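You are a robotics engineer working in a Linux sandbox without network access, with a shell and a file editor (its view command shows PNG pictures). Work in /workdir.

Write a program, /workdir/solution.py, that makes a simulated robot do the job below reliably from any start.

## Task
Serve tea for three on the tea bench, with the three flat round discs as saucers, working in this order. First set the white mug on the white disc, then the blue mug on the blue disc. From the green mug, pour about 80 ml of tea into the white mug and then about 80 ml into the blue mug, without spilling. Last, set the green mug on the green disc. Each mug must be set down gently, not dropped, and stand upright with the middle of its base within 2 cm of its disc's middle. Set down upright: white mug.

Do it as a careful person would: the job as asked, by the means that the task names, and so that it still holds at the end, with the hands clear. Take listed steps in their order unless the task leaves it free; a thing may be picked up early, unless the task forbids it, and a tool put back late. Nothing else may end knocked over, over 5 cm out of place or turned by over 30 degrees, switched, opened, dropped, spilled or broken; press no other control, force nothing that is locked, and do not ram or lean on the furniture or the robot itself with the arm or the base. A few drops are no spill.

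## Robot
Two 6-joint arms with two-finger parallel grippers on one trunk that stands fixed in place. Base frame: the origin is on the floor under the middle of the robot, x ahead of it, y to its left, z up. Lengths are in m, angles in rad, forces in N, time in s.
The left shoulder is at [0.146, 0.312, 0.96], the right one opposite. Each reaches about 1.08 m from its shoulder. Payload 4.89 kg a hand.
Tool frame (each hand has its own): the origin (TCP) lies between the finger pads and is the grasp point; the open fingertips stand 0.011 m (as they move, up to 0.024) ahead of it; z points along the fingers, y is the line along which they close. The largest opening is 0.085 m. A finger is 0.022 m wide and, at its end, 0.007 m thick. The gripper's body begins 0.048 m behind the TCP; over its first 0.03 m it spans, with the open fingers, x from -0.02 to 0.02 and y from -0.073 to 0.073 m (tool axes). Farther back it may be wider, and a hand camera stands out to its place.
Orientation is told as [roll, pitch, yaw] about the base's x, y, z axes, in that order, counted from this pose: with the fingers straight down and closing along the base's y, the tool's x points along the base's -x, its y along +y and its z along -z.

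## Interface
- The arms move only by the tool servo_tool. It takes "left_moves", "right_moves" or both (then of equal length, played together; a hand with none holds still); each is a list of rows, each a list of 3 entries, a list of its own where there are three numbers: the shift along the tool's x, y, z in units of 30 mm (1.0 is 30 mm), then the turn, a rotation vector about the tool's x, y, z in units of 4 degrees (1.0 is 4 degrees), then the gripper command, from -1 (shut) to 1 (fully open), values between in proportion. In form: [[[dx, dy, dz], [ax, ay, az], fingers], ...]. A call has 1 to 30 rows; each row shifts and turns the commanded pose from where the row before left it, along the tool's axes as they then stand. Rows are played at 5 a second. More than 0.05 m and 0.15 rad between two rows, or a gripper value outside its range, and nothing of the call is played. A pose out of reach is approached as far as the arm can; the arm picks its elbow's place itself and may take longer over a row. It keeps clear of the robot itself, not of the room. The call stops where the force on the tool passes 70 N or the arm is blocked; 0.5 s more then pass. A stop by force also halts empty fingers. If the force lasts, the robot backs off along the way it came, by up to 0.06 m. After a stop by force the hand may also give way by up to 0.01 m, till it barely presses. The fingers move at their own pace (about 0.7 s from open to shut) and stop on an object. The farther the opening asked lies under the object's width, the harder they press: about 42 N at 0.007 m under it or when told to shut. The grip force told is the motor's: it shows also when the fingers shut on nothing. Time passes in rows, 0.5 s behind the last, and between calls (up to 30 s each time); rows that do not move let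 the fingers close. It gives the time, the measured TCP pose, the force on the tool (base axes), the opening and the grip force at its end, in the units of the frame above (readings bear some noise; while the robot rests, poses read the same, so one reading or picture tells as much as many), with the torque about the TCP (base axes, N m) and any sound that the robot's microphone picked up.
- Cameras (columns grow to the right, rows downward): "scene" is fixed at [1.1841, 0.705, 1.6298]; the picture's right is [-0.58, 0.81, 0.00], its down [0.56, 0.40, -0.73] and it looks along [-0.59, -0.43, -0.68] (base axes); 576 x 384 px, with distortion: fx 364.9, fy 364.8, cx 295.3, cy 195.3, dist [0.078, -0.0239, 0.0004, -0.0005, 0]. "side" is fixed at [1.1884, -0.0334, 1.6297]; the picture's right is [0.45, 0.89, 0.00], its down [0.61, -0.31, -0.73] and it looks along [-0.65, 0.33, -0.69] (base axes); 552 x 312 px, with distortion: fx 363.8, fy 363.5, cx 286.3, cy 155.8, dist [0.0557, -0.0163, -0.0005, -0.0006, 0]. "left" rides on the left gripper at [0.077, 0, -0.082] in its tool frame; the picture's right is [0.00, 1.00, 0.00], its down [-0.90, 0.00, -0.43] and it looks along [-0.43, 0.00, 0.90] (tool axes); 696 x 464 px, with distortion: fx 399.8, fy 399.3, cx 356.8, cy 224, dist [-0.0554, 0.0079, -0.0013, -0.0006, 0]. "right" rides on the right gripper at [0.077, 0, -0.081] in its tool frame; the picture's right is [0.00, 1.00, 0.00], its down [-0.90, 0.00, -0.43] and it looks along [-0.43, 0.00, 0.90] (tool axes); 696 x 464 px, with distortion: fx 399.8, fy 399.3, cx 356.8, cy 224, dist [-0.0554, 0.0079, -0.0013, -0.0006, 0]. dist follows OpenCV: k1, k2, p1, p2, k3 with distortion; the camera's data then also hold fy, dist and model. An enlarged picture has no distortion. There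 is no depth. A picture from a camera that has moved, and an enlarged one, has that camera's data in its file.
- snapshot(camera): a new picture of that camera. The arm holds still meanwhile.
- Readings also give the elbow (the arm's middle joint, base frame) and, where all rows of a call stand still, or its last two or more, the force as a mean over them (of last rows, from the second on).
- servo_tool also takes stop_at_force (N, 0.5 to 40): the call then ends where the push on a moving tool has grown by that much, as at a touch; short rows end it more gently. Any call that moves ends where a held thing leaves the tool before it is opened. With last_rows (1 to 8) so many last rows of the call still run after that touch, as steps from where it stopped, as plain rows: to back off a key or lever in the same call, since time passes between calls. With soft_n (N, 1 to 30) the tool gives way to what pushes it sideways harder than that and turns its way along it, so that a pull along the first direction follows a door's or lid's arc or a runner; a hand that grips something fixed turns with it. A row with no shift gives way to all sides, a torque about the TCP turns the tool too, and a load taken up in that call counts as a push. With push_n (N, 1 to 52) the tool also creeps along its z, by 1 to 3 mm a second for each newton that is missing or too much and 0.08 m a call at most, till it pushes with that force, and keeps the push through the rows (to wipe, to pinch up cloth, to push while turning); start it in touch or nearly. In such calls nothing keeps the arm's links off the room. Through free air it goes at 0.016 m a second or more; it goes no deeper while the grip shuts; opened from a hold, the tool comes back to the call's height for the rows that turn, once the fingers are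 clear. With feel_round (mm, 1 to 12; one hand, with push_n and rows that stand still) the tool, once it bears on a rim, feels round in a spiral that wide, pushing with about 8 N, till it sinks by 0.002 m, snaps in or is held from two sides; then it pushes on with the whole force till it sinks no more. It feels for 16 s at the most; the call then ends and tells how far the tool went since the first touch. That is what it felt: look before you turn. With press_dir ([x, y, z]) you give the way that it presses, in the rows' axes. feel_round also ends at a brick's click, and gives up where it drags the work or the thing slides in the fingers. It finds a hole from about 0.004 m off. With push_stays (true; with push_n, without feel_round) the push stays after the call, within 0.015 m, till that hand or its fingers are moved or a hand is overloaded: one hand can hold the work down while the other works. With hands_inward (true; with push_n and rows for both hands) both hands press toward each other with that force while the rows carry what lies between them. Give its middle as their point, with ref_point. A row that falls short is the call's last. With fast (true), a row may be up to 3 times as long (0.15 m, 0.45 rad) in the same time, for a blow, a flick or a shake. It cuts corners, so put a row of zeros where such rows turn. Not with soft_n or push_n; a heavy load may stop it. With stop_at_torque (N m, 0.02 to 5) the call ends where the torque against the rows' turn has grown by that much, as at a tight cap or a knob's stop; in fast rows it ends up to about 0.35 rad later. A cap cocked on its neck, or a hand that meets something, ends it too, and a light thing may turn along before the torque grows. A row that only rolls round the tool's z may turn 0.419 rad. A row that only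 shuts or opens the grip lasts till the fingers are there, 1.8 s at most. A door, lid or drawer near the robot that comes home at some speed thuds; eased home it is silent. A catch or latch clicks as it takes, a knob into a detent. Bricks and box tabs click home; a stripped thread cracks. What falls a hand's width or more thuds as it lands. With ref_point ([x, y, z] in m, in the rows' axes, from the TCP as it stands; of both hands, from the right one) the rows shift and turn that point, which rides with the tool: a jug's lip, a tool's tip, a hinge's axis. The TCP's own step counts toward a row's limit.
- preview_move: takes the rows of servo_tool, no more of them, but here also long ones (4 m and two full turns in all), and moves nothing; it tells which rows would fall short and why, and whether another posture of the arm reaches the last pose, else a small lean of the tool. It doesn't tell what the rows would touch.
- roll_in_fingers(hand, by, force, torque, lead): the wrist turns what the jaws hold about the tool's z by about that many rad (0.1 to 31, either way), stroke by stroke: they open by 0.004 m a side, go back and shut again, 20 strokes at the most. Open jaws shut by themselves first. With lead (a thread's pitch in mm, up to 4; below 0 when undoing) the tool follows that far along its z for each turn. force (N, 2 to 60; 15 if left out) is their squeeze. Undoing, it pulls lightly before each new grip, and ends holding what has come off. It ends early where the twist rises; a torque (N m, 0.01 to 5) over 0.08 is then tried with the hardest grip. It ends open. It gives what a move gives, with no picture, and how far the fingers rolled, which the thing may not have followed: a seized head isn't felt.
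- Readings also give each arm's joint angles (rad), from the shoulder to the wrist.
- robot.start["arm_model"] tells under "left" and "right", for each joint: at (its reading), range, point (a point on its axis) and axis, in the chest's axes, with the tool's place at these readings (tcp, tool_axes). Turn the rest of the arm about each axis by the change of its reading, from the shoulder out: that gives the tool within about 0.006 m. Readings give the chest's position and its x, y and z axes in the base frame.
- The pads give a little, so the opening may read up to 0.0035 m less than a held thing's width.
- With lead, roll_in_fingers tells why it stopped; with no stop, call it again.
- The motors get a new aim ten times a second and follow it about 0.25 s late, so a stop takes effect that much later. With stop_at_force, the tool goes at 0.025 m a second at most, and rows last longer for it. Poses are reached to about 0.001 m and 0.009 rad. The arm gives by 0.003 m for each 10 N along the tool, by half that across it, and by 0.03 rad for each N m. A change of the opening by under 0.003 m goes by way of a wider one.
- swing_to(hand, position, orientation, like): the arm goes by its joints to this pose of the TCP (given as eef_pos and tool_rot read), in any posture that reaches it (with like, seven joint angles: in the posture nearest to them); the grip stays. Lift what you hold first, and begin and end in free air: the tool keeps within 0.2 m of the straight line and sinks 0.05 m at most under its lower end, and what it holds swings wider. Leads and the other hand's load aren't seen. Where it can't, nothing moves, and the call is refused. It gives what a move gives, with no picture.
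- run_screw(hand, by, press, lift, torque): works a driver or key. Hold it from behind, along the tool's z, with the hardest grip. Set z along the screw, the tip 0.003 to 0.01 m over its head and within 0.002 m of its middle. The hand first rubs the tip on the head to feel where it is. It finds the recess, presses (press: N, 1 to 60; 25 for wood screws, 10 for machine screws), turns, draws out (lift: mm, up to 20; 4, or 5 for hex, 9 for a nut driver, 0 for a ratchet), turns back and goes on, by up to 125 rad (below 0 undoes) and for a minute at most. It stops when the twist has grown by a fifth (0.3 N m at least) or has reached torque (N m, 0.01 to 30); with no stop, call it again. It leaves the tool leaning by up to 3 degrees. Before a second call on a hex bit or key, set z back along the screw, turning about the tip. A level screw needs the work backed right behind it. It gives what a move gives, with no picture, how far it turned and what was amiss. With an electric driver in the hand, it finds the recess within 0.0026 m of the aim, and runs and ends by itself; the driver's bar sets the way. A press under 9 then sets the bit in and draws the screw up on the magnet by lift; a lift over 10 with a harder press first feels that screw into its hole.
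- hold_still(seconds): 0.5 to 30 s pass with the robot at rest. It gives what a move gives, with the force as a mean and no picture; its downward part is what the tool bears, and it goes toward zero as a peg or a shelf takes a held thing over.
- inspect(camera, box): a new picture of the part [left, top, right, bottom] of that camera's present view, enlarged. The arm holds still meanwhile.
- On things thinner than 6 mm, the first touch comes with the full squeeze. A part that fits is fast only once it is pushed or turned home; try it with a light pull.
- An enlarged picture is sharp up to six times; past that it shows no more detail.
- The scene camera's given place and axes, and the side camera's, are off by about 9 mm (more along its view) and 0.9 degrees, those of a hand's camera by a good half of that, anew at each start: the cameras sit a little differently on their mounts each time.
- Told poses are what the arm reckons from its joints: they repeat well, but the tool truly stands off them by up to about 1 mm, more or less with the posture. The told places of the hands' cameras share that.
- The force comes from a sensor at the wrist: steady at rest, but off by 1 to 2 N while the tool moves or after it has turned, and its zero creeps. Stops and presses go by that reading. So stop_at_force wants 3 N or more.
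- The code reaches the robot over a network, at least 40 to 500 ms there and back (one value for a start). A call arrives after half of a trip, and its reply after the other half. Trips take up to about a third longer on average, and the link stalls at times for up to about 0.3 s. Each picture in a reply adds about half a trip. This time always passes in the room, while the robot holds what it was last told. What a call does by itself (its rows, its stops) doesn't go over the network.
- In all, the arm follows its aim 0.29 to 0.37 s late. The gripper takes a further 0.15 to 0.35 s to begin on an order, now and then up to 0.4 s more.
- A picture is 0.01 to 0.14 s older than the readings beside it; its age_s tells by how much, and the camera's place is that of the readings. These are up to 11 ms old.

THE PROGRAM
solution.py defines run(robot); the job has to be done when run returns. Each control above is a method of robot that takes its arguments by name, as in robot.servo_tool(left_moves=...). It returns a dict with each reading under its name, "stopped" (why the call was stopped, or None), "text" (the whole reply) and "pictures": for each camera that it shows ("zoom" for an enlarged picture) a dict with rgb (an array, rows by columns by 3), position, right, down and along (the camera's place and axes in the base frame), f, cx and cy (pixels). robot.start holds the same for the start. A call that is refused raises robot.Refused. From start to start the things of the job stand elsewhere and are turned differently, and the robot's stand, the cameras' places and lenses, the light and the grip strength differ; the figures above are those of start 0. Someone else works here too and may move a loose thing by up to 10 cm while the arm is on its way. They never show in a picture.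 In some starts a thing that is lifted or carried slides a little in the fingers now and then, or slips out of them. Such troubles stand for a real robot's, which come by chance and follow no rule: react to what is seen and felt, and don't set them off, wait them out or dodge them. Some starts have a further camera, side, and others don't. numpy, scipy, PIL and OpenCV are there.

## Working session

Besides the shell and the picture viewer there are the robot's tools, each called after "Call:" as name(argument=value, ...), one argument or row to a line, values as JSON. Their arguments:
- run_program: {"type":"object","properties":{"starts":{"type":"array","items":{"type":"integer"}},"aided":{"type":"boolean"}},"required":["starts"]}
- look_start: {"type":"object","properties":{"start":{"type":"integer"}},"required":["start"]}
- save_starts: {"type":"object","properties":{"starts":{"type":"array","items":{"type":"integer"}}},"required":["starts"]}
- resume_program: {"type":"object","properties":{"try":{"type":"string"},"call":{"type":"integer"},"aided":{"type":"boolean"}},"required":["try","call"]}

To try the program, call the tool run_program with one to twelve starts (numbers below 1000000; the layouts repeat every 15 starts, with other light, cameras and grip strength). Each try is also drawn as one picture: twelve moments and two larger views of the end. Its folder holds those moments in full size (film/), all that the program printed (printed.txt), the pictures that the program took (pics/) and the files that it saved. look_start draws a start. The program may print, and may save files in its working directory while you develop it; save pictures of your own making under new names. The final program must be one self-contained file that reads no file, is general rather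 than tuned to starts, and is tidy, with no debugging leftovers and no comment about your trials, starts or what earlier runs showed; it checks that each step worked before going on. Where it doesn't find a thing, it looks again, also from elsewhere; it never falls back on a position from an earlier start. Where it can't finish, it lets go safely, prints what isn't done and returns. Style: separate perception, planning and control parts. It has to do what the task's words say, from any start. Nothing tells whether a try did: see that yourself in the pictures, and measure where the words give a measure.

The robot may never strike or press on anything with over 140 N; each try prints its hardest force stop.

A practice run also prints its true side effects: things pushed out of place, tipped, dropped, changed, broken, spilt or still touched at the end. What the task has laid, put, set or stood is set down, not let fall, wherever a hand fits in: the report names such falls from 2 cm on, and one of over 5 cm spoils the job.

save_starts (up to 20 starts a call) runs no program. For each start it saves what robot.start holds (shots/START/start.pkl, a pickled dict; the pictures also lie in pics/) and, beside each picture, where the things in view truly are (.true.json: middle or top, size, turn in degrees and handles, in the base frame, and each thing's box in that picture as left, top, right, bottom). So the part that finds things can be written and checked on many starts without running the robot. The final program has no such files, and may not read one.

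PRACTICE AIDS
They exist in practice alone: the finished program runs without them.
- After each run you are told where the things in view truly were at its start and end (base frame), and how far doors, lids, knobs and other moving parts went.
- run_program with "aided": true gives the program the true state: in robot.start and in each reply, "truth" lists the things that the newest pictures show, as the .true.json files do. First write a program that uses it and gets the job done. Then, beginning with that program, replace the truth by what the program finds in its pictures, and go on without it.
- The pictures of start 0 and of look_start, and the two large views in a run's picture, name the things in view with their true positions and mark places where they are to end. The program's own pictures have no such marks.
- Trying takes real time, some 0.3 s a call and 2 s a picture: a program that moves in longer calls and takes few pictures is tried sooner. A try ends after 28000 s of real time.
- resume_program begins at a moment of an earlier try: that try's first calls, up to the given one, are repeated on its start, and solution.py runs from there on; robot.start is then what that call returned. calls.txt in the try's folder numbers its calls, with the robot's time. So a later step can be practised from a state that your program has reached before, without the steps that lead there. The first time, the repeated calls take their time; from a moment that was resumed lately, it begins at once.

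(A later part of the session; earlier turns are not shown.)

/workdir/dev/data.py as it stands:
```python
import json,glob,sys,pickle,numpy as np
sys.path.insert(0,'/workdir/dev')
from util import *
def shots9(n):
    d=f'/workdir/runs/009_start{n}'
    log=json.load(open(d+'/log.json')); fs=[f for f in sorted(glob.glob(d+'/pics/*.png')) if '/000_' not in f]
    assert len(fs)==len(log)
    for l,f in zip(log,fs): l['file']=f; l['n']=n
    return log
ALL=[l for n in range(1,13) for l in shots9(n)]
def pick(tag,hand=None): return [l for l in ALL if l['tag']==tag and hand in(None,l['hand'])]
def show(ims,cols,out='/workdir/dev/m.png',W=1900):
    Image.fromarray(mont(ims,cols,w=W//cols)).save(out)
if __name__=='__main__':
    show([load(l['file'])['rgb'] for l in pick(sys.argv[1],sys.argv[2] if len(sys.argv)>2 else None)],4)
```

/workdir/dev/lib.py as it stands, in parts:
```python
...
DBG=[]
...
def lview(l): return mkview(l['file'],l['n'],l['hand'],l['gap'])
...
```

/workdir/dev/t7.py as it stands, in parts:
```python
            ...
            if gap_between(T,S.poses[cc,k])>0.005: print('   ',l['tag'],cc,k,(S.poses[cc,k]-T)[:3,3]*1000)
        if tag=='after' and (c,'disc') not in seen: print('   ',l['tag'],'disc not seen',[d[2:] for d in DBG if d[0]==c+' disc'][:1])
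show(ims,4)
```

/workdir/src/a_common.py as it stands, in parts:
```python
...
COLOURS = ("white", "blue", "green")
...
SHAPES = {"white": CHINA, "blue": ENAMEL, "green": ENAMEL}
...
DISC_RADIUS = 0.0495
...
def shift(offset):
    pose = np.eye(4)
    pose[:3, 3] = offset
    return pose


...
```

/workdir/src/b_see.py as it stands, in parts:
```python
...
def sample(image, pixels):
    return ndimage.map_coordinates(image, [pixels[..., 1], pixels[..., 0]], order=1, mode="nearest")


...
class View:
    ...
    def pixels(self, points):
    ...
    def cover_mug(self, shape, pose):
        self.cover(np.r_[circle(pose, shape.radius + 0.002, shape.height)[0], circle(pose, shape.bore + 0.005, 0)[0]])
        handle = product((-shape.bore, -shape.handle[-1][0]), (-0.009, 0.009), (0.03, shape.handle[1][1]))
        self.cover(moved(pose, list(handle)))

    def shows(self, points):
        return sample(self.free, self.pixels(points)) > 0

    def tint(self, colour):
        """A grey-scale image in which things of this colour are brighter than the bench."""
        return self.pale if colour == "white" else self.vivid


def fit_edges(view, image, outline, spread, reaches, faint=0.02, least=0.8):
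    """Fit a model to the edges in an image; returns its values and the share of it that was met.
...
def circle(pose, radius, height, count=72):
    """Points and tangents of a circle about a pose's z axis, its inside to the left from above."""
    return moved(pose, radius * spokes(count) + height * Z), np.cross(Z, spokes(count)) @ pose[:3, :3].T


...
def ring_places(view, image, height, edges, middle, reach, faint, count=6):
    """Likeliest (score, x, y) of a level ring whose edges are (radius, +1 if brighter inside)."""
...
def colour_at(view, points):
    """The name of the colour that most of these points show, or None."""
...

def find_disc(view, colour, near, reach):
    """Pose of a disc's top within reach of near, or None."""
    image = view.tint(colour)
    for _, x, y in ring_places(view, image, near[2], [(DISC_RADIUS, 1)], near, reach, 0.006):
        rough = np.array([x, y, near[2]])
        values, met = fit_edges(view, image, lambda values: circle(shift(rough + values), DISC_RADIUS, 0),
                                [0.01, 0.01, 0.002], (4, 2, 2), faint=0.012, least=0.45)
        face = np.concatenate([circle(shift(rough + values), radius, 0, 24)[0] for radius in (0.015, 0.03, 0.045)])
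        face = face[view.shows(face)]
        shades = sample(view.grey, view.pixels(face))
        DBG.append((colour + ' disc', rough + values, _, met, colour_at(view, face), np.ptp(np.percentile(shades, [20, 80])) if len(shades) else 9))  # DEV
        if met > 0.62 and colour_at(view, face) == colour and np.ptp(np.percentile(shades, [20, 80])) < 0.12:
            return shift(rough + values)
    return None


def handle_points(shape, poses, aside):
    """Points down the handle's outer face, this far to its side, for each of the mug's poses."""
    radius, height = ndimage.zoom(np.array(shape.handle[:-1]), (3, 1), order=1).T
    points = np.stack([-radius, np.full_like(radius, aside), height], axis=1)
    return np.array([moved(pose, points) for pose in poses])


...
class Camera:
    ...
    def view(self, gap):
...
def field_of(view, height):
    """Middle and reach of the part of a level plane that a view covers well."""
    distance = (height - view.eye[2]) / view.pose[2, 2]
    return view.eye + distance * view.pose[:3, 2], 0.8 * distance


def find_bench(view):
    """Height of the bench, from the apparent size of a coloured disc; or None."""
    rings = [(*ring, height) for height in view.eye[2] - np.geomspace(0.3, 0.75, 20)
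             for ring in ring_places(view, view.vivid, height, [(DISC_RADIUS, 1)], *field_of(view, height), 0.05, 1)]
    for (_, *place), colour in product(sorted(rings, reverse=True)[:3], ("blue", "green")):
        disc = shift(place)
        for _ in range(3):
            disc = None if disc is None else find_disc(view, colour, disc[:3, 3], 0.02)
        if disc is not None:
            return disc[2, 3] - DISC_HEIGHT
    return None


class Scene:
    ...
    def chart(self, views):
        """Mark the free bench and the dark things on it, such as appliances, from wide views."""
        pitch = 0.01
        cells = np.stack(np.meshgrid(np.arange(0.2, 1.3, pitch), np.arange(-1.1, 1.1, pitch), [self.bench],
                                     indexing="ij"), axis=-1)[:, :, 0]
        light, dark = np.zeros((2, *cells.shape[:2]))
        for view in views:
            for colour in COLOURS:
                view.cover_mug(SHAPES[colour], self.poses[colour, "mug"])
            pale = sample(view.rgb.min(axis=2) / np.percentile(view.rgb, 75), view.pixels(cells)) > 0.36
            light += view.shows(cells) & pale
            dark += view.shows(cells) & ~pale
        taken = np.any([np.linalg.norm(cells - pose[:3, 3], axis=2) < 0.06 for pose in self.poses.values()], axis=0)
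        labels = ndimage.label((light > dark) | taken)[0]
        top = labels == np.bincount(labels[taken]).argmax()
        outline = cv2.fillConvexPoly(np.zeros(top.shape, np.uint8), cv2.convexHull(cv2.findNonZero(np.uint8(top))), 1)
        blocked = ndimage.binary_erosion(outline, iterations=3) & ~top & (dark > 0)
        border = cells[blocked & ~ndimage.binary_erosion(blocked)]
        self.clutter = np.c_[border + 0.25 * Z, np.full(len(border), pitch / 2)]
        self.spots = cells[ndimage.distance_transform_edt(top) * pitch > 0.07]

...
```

View /workdir/dev/m.png

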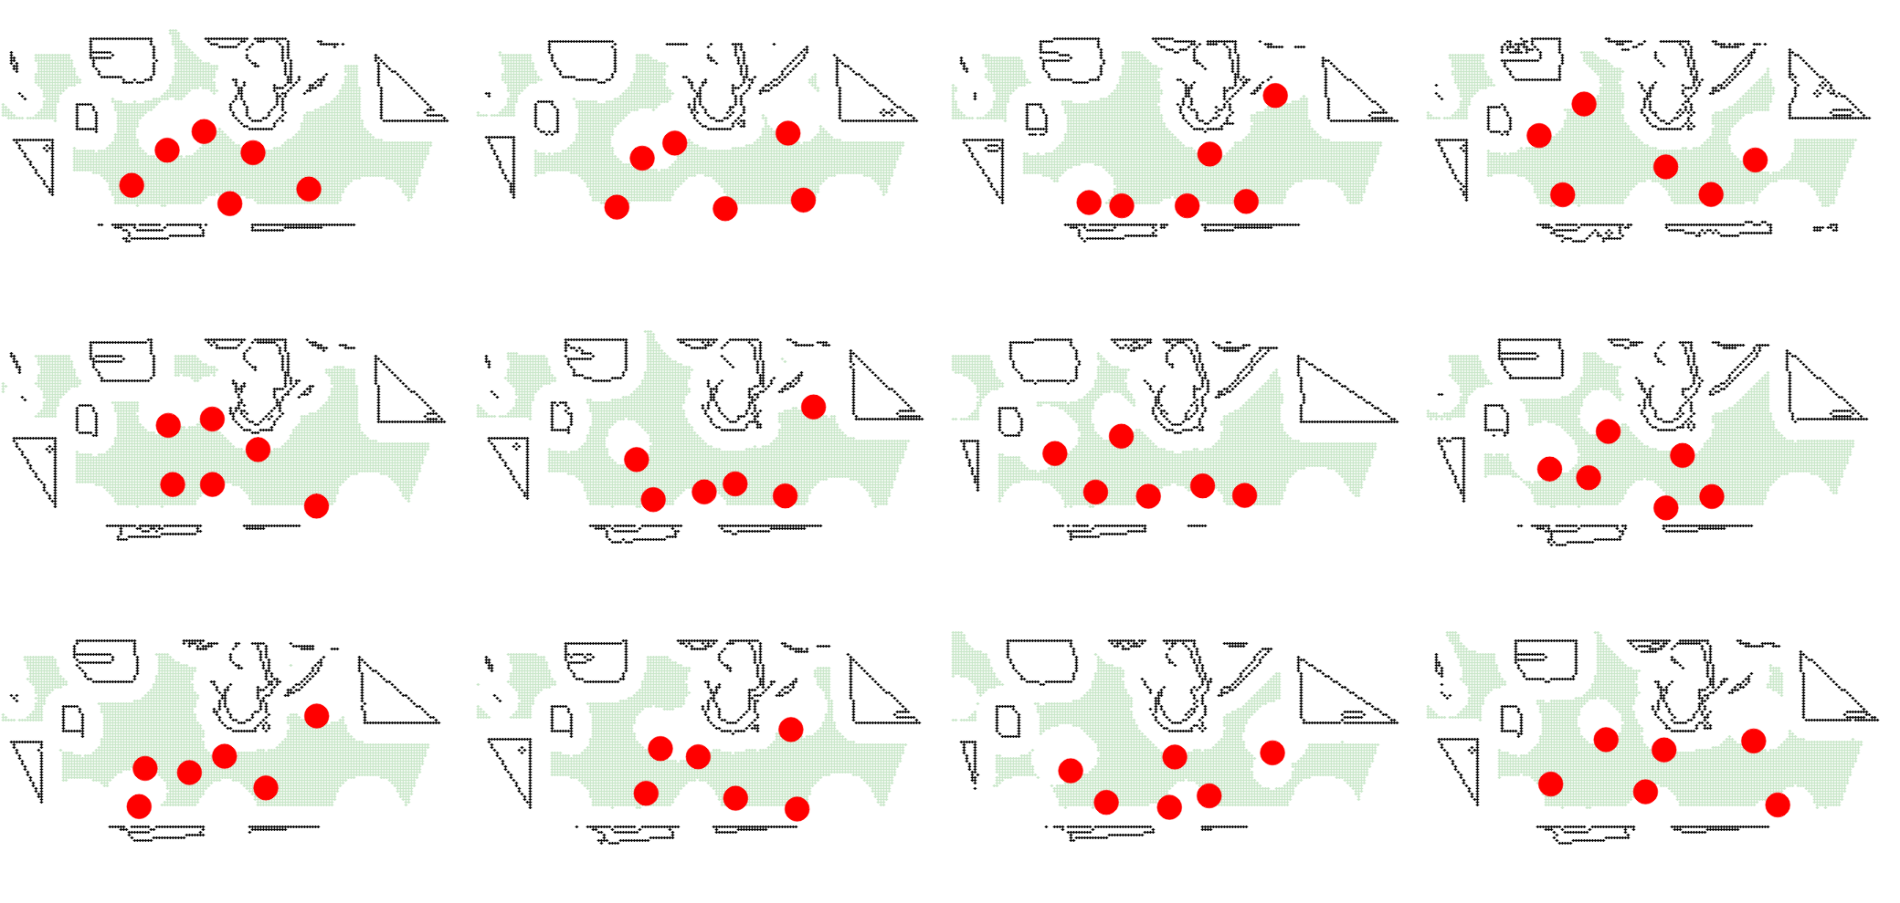

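```bash
cd /workdir && python - <<'EOF'
s=open('src/b_see.py').read()
a=s.index("def find_disc"); b=s.index("def handle_points")
s=s[:a]+'''def find_disc(view, colour, near, reach, leeway=0.002):
    """Pose of a disc's top within reach of near, and within about leeway of its height; or None."""
    image = view.tint(colour)
    for _, x, y in ring_places(view, image, near[2], [(DISC_RADIUS, 1)], near, reach, 0.006):
        rough = np.array([x, y, near[2]])
        values, met = fit_edges(view, image, lambda values: circle(shift(rough + values), DISC_RADIUS, 0),
                                [0.01, 0.01, leeway], (4, 2, 2), faint=0.012, least=0.45)
        pose = shift(rough + values)
        face = np.concatenate([circle(pose, radius, 0, 24)[0] for radius in (0.015, 0.03, 0.046)])
        if met > 0.62 and colour_at(view, face) == colour:
            inside, outside = (view.shade(image, points) for points in (face, circle(pose, 0.054, 0)[0]))
            DBG.append((colour + ' disc', rough + values, _, met, inside - outside))  # DEV
            if inside > outside - 0.06:     # a mug's mouth is darker than what lies round it
                return pose
    return None


'''+s[b:]
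s=s.replace('''    def tint(self''','''    def shade(self, image, points):
        """The image's usual value at those of the points that show."""
        values = sample(image, self.pixels(points))[self.shows(points)]
        return np.median(values) if len(values) else np.nan

    def tint(self''')
s=s.replace('''        disc = shift(place)
        for _ in range(3):
            disc = None if disc is None else find_disc(view, colour, disc[:3, 3], 0.02)
''','''        disc = find_disc(view, colour, place, 0.02, leeway=0.03)
''')
s=s.replace("labels = ndimage.label((light > dark) | taken)[0]","labels = ndimage.label(ndimage.binary_opening((light > dark) | taken, iterations=5))[0]")
s=s.replace("blocked = ndimage.binary_erosion(outline, iterations=3) & ~top & (dark > 0)","blocked = ndimage.binary_erosion(outline, iterations=4) & (dark >= np.maximum(light, 1)) & ~taken")
open('src/b_see.py','w').write(s)
EOF
cd dev; sed -i "s/if tag=='after' and (c,'disc') not in seen: print('   ',l\['tag'\],'disc not seen',\[d\[2:\]/if tag in('after','hover') and c=='white' or tag=='hover': print('   ',l['tag'],(c,'disc') in seen,[np.array(d[2:])/" t7.py; python -W ignore t7.py; cat > t8.py <<'EOF'
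from lib import *
for l in ALL:
    v=lview(l)
    for c in COLOURS:
        DBG.clear(); r=find_disc(v,c,*field_of(v,0.806))
        for d in DBG:
            if np.linalg.norm(d[1][:2]-l['truth'][c+' disc']['centre'][:2])>0.012 and d[4]>-0.2: print(l['n'],l['tag'],c,np.array(d[2:]),d[1])
EOF
python -W ignore t8.py
```

```text
1 bench 0.7938 missing [] 1.6s
    hover white False []
    after white True [array([0.77, 1.  , 0.14])]
    hover blue False []
2 bench 0.8003 missing [] 1.7s
    hover white False []
    after white True [array([0.74, 1.  , 0.1 ])]
    hover blue False []
3 bench 0.7979 missing [] 1.6s
    hover white False []
    after white True [array([0.74, 0.97, 0.13])]
    hover blue False []
4 bench 0.8019 missing [] 1.5s
    hover white False []
    after white True [array([0.72, 0.97, 0.14])]
    hover blue False []
5 bench 0.8032 missing [] 1.8s
    hover white False []
    after white True [array([0.73, 1.  , 0.13])]
    hover blue False []
6 bench 0.8009 missing [] 1.6s
    hover white False []
    after white True [array([0.72, 0.92, 0.11])]
    hover blue False []
7 bench 0.8030 missing [] 1.5s
    hover white False []
    after white True [array([0.78, 1.  , 0.15])]
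    hover blue False []
8 bench 0.7992 missing [] 1.5s
    hover white False []
    after white True [array([0.74, 1.  , 0.09])]
    hover blue False []
9 bench 0.7993 missing [] 1.6s
    hover white False []
    after white True [array([0.77, 1.  , 0.15])]
    hover blue False []
10 bench 0.8018 missing [] 1.7s
    hover white False []
    after white True [array([0.74, 1.  , 0.13])]
    hover blue False []
11 bench 0.7967 missing [] 1.6s
    hover white False []
    after white True [array([0.7 , 1.  , 0.14])]
    hover blue False []
12 bench 0.8011 missing [] 1.6s
    hover white False []
    after white True [array([0.72, 1.  , 0.14])]
    hover blue False []
1 survey white [ 0.88  0.99 -0.09] [0.9 0.1 0.8]
1 survey white [0.6  0.67 0.07] [0.98 0.32 0.8 ]
2 survey white [0.79 0.94 0.09] [0.94 0.34 0.8 ]
3 survey white [ 0.79  1.   -0.19] [0.68 0.6  0.8 ]
4 survey white [0.76 0.81 0.1 ] [1.11 0.51 0.8 ]
5 survey white [0.86 0.94 0.2 ] [1.05 0.28 0.8 ]
5 survey white [ 0.91  0.93 -0.08] [0.92 0.19 0.8 ]
7 survey white [ 0.69  0.83 -0.18] [0.76 0.1  0.81]
7 survey white [0.68 0.76 0.02] [0.97 0.46 0.8 ]
8 survey white [0.54 0.69 0.04] [0.99 0.41 0.81]
10 survey white [0.56 0.83 0.  ] [0.88 0.24 0.8 ]
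10 survey white [ 0.92  0.99 -0.06] [ 1.01 -0.06  0.8 ]
12 survey white [0.78 0.87 0.12] [0.92 0.17 0.8 ]
12 survey white [ 0.83  0.91 -0.11] [ 0.96 -0.12  0.8 ]
12 survey white [0.67 0.82 0.06] [0.91 0.27 0.8 ]
```

View /workdir/dev/m.png

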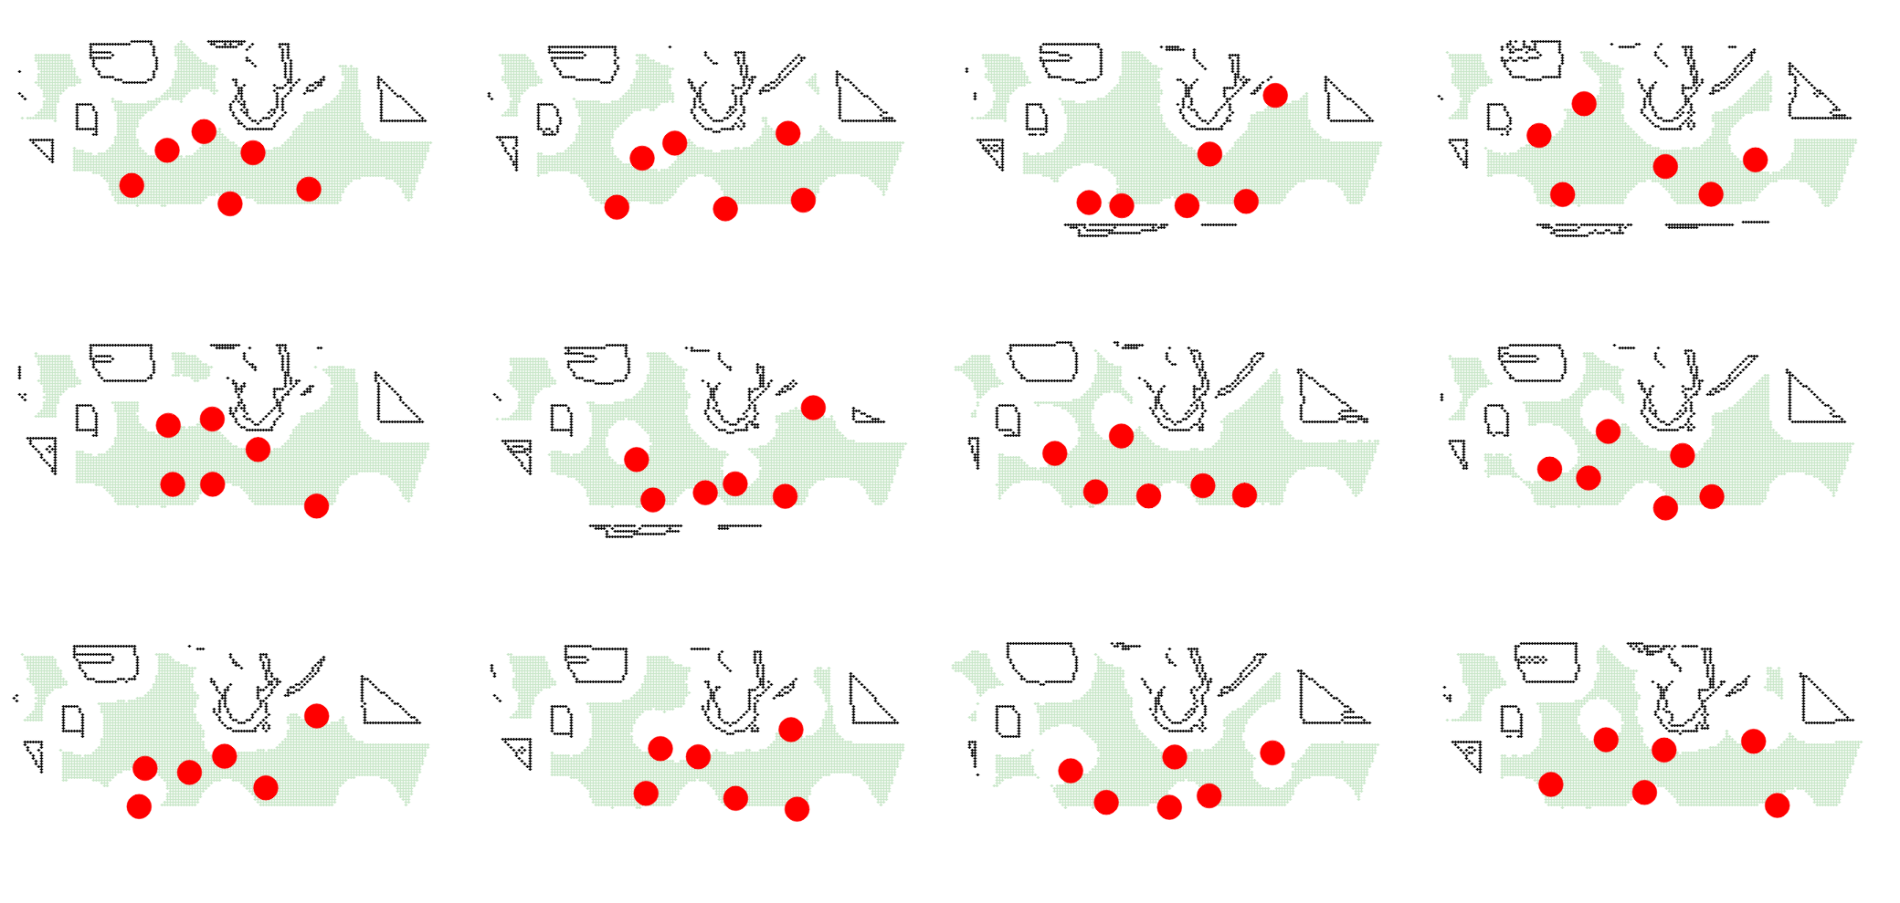

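```bash
cd /workdir && python - <<'EOF'
s=open('src/b_see.py').read()
a=s.index("        face = np.concatenate([circle(pose"); b=s.index("def handle_points")
s=s[:a]+'''        if met > 0.62 and is_disc(view, colour, pose):
            return pose
    return None


'''+s[b:]
s=s.replace('''def find_disc(''','''def is_disc(view, colour, pose):
    """Whether a ring is filled with one flat colour, unlike a mug's mouth, which darkens inward."""
    middle, margin, around = (circle(pose, radius, 0)[0] for radius in (0.025, 0.046, 0.055))
    if colour_at(view, np.r_[middle, margin]) != colour:
        return False
    middle, margin, around = (view.shades(view.tint(colour), ring) for ring in (middle, margin, around))
    if min(len(margin), len(around)) < 5:
        return False
    DBG.append((colour + ' disc', pose[:3, 3], np.median(margin) - np.median(around), np.percentile(np.abs(middle - np.median(margin)), 70) if len(middle) else 0))  # DEV
    uneven = np.abs(middle - np.median(margin)) > 0.1
    return np.median(margin) > np.median(around) - 0.01 and uneven.sum() <= 0.3 * len(middle)


def find_disc(''')
a=s.index("    def shade("); b=s.index("    def tint(")
s=s[:a]+'''    def shades(self, image, points):
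        """The image's values at those of the points that show."""
        return sample(image, self.pixels(points))[self.shows(points)]

'''+s[b:]
a=s.index("        light, dark = np.zeros((2, *cells"); b=s.index("        border = cells[")
s=s[:a]+'''        shown, light, dark = np.zeros((3, *cells.shape[:2]))
        for view in views:
            for colour in COLOURS:
                view.cover_mug(SHAPES[colour], self.poses[colour, "mug"])
            shade = sample(view.rgb.min(axis=2) / np.percentile(view.rgb, 75), view.pixels(cells))
            shown += view.shows(cells)
            light += view.shows(cells) & (shade > 0.55)
            dark += view.shows(cells) & (shade < 0.36)
        known = np.any([np.linalg.norm(cells - pose[:3, 3], axis=2) < 0.06 for pose in self.poses.values()], axis=0)
        top = ndimage.binary_opening((light > shown / 2) | known, iterations=5)
        behind_bench = np.cumsum(top, axis=0) * pitch > 0.12       # which the floor is not
        blocked = behind_bench & (dark >= np.maximum(shown, 1) / 2) & ~known
'''+s[b:]
open('src/b_see.py','w').write(s)
EOF
cd dev; sed -i "s/if tag in('after','hover') and c=='white' or tag=='hover'/if tag=='after'/" t7.py; python -W ignore t7.py; sed -i 's/ and d\[4\]>-0.2//' t8.py;  python -W ignore t8.py
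```

```text
1 bench 0.7938 missing [] 1.7s
    after white True [array([0.11, 0.  ])]
    after blue True [array([0.49, 0.  ])]
2 bench 0.8003 missing [] 1.6s
    after white True [array([0.08, 0.  ])]
    after blue True [array([0.5, 0. ])]
3 bench 0.7979 missing [] 1.6s
    after white True [array([0.1, 0. ])]
    after blue True [array([0.53, 0.  ])]
4 bench 0.8019 missing [] 1.6s
    after white True [array([0.12, 0.  ])]
    after blue True [array([0.57, 0.  ])]
5 bench 0.8032 missing [] 1.5s
    after white True [array([0.11, 0.  ])]
    after blue True [array([0.53, 0.  ])]
6 bench 0.8009 missing [] 1.4s
    after white True [array([0.1, 0. ])]
    after blue True [array([0.5, 0. ])]
7 bench 0.8030 missing [] 1.4s
    after white True [array([0.13, 0.  ])]
    after blue True [array([0.53, 0.  ])]
8 bench 0.7992 missing [] 1.5s
    after white True [array([0.08, 0.  ])]
    after blue True [array([0.52, 0.  ])]
9 bench 0.7993 missing [] 1.7s
    after white True [array([0.12, 0.  ])]
    after blue True [array([0.53, 0.  ])]
10 bench 0.8018 missing [] 1.8s
    after white True [array([0.11, 0.  ])]
    after blue True [array([0.53, 0.  ])]
11 bench 0.7967 missing [] 1.7s
    after white True [array([0.11, 0.  ])]
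    after blue True [array([0.55, 0.  ])]
12 bench 0.8011 missing [] 1.7s
    after white True [array([0.11, 0.  ])]
    after blue True [array([0.52, 0.  ])]
1 survey white [0.18 0.47] [0.9 0.1 0.8]
1 survey white [0.19 0.27] [0.98 0.32 0.8 ]
2 survey white [0.28 0.37] [0.94 0.34 0.8 ]
3 survey white [0.1  0.85] [0.68 0.6  0.8 ]
4 survey white [0.16 0.19] [1.11 0.51 0.8 ]
4 survey white [0.24 0.64] [0.97 0.71 0.81]
4 survey white [0.09 0.48] [ 0.87 -0.12  0.81]
5 survey white [0.33 0.31] [1.05 0.28 0.8 ]
5 survey white [0.2  0.74] [1.02 0.47 0.8 ]
5 survey white [0.33 0.51] [0.92 0.19 0.8 ]
6 survey white [0.11 0.73] [0.87 0.5  0.8 ]
7 survey white [0.08 0.42] [0.76 0.1  0.81]
7 survey white [0.14 0.3 ] [0.97 0.46 0.8 ]
8 survey white [0.18 0.32] [0.99 0.41 0.81]
10 survey white [0.26 0.43] [0.88 0.24 0.8 ]
10 survey white [0.32 0.5 ] [ 1.01 -0.06  0.8 ]
12 survey white [0.33 0.37] [0.92 0.17 0.8 ]
12 survey white [0.19 0.42] [ 0.96 -0.12  0.8 ]
12 survey white [0.21 0.31] [0.91 0.27 0.8 ]
```

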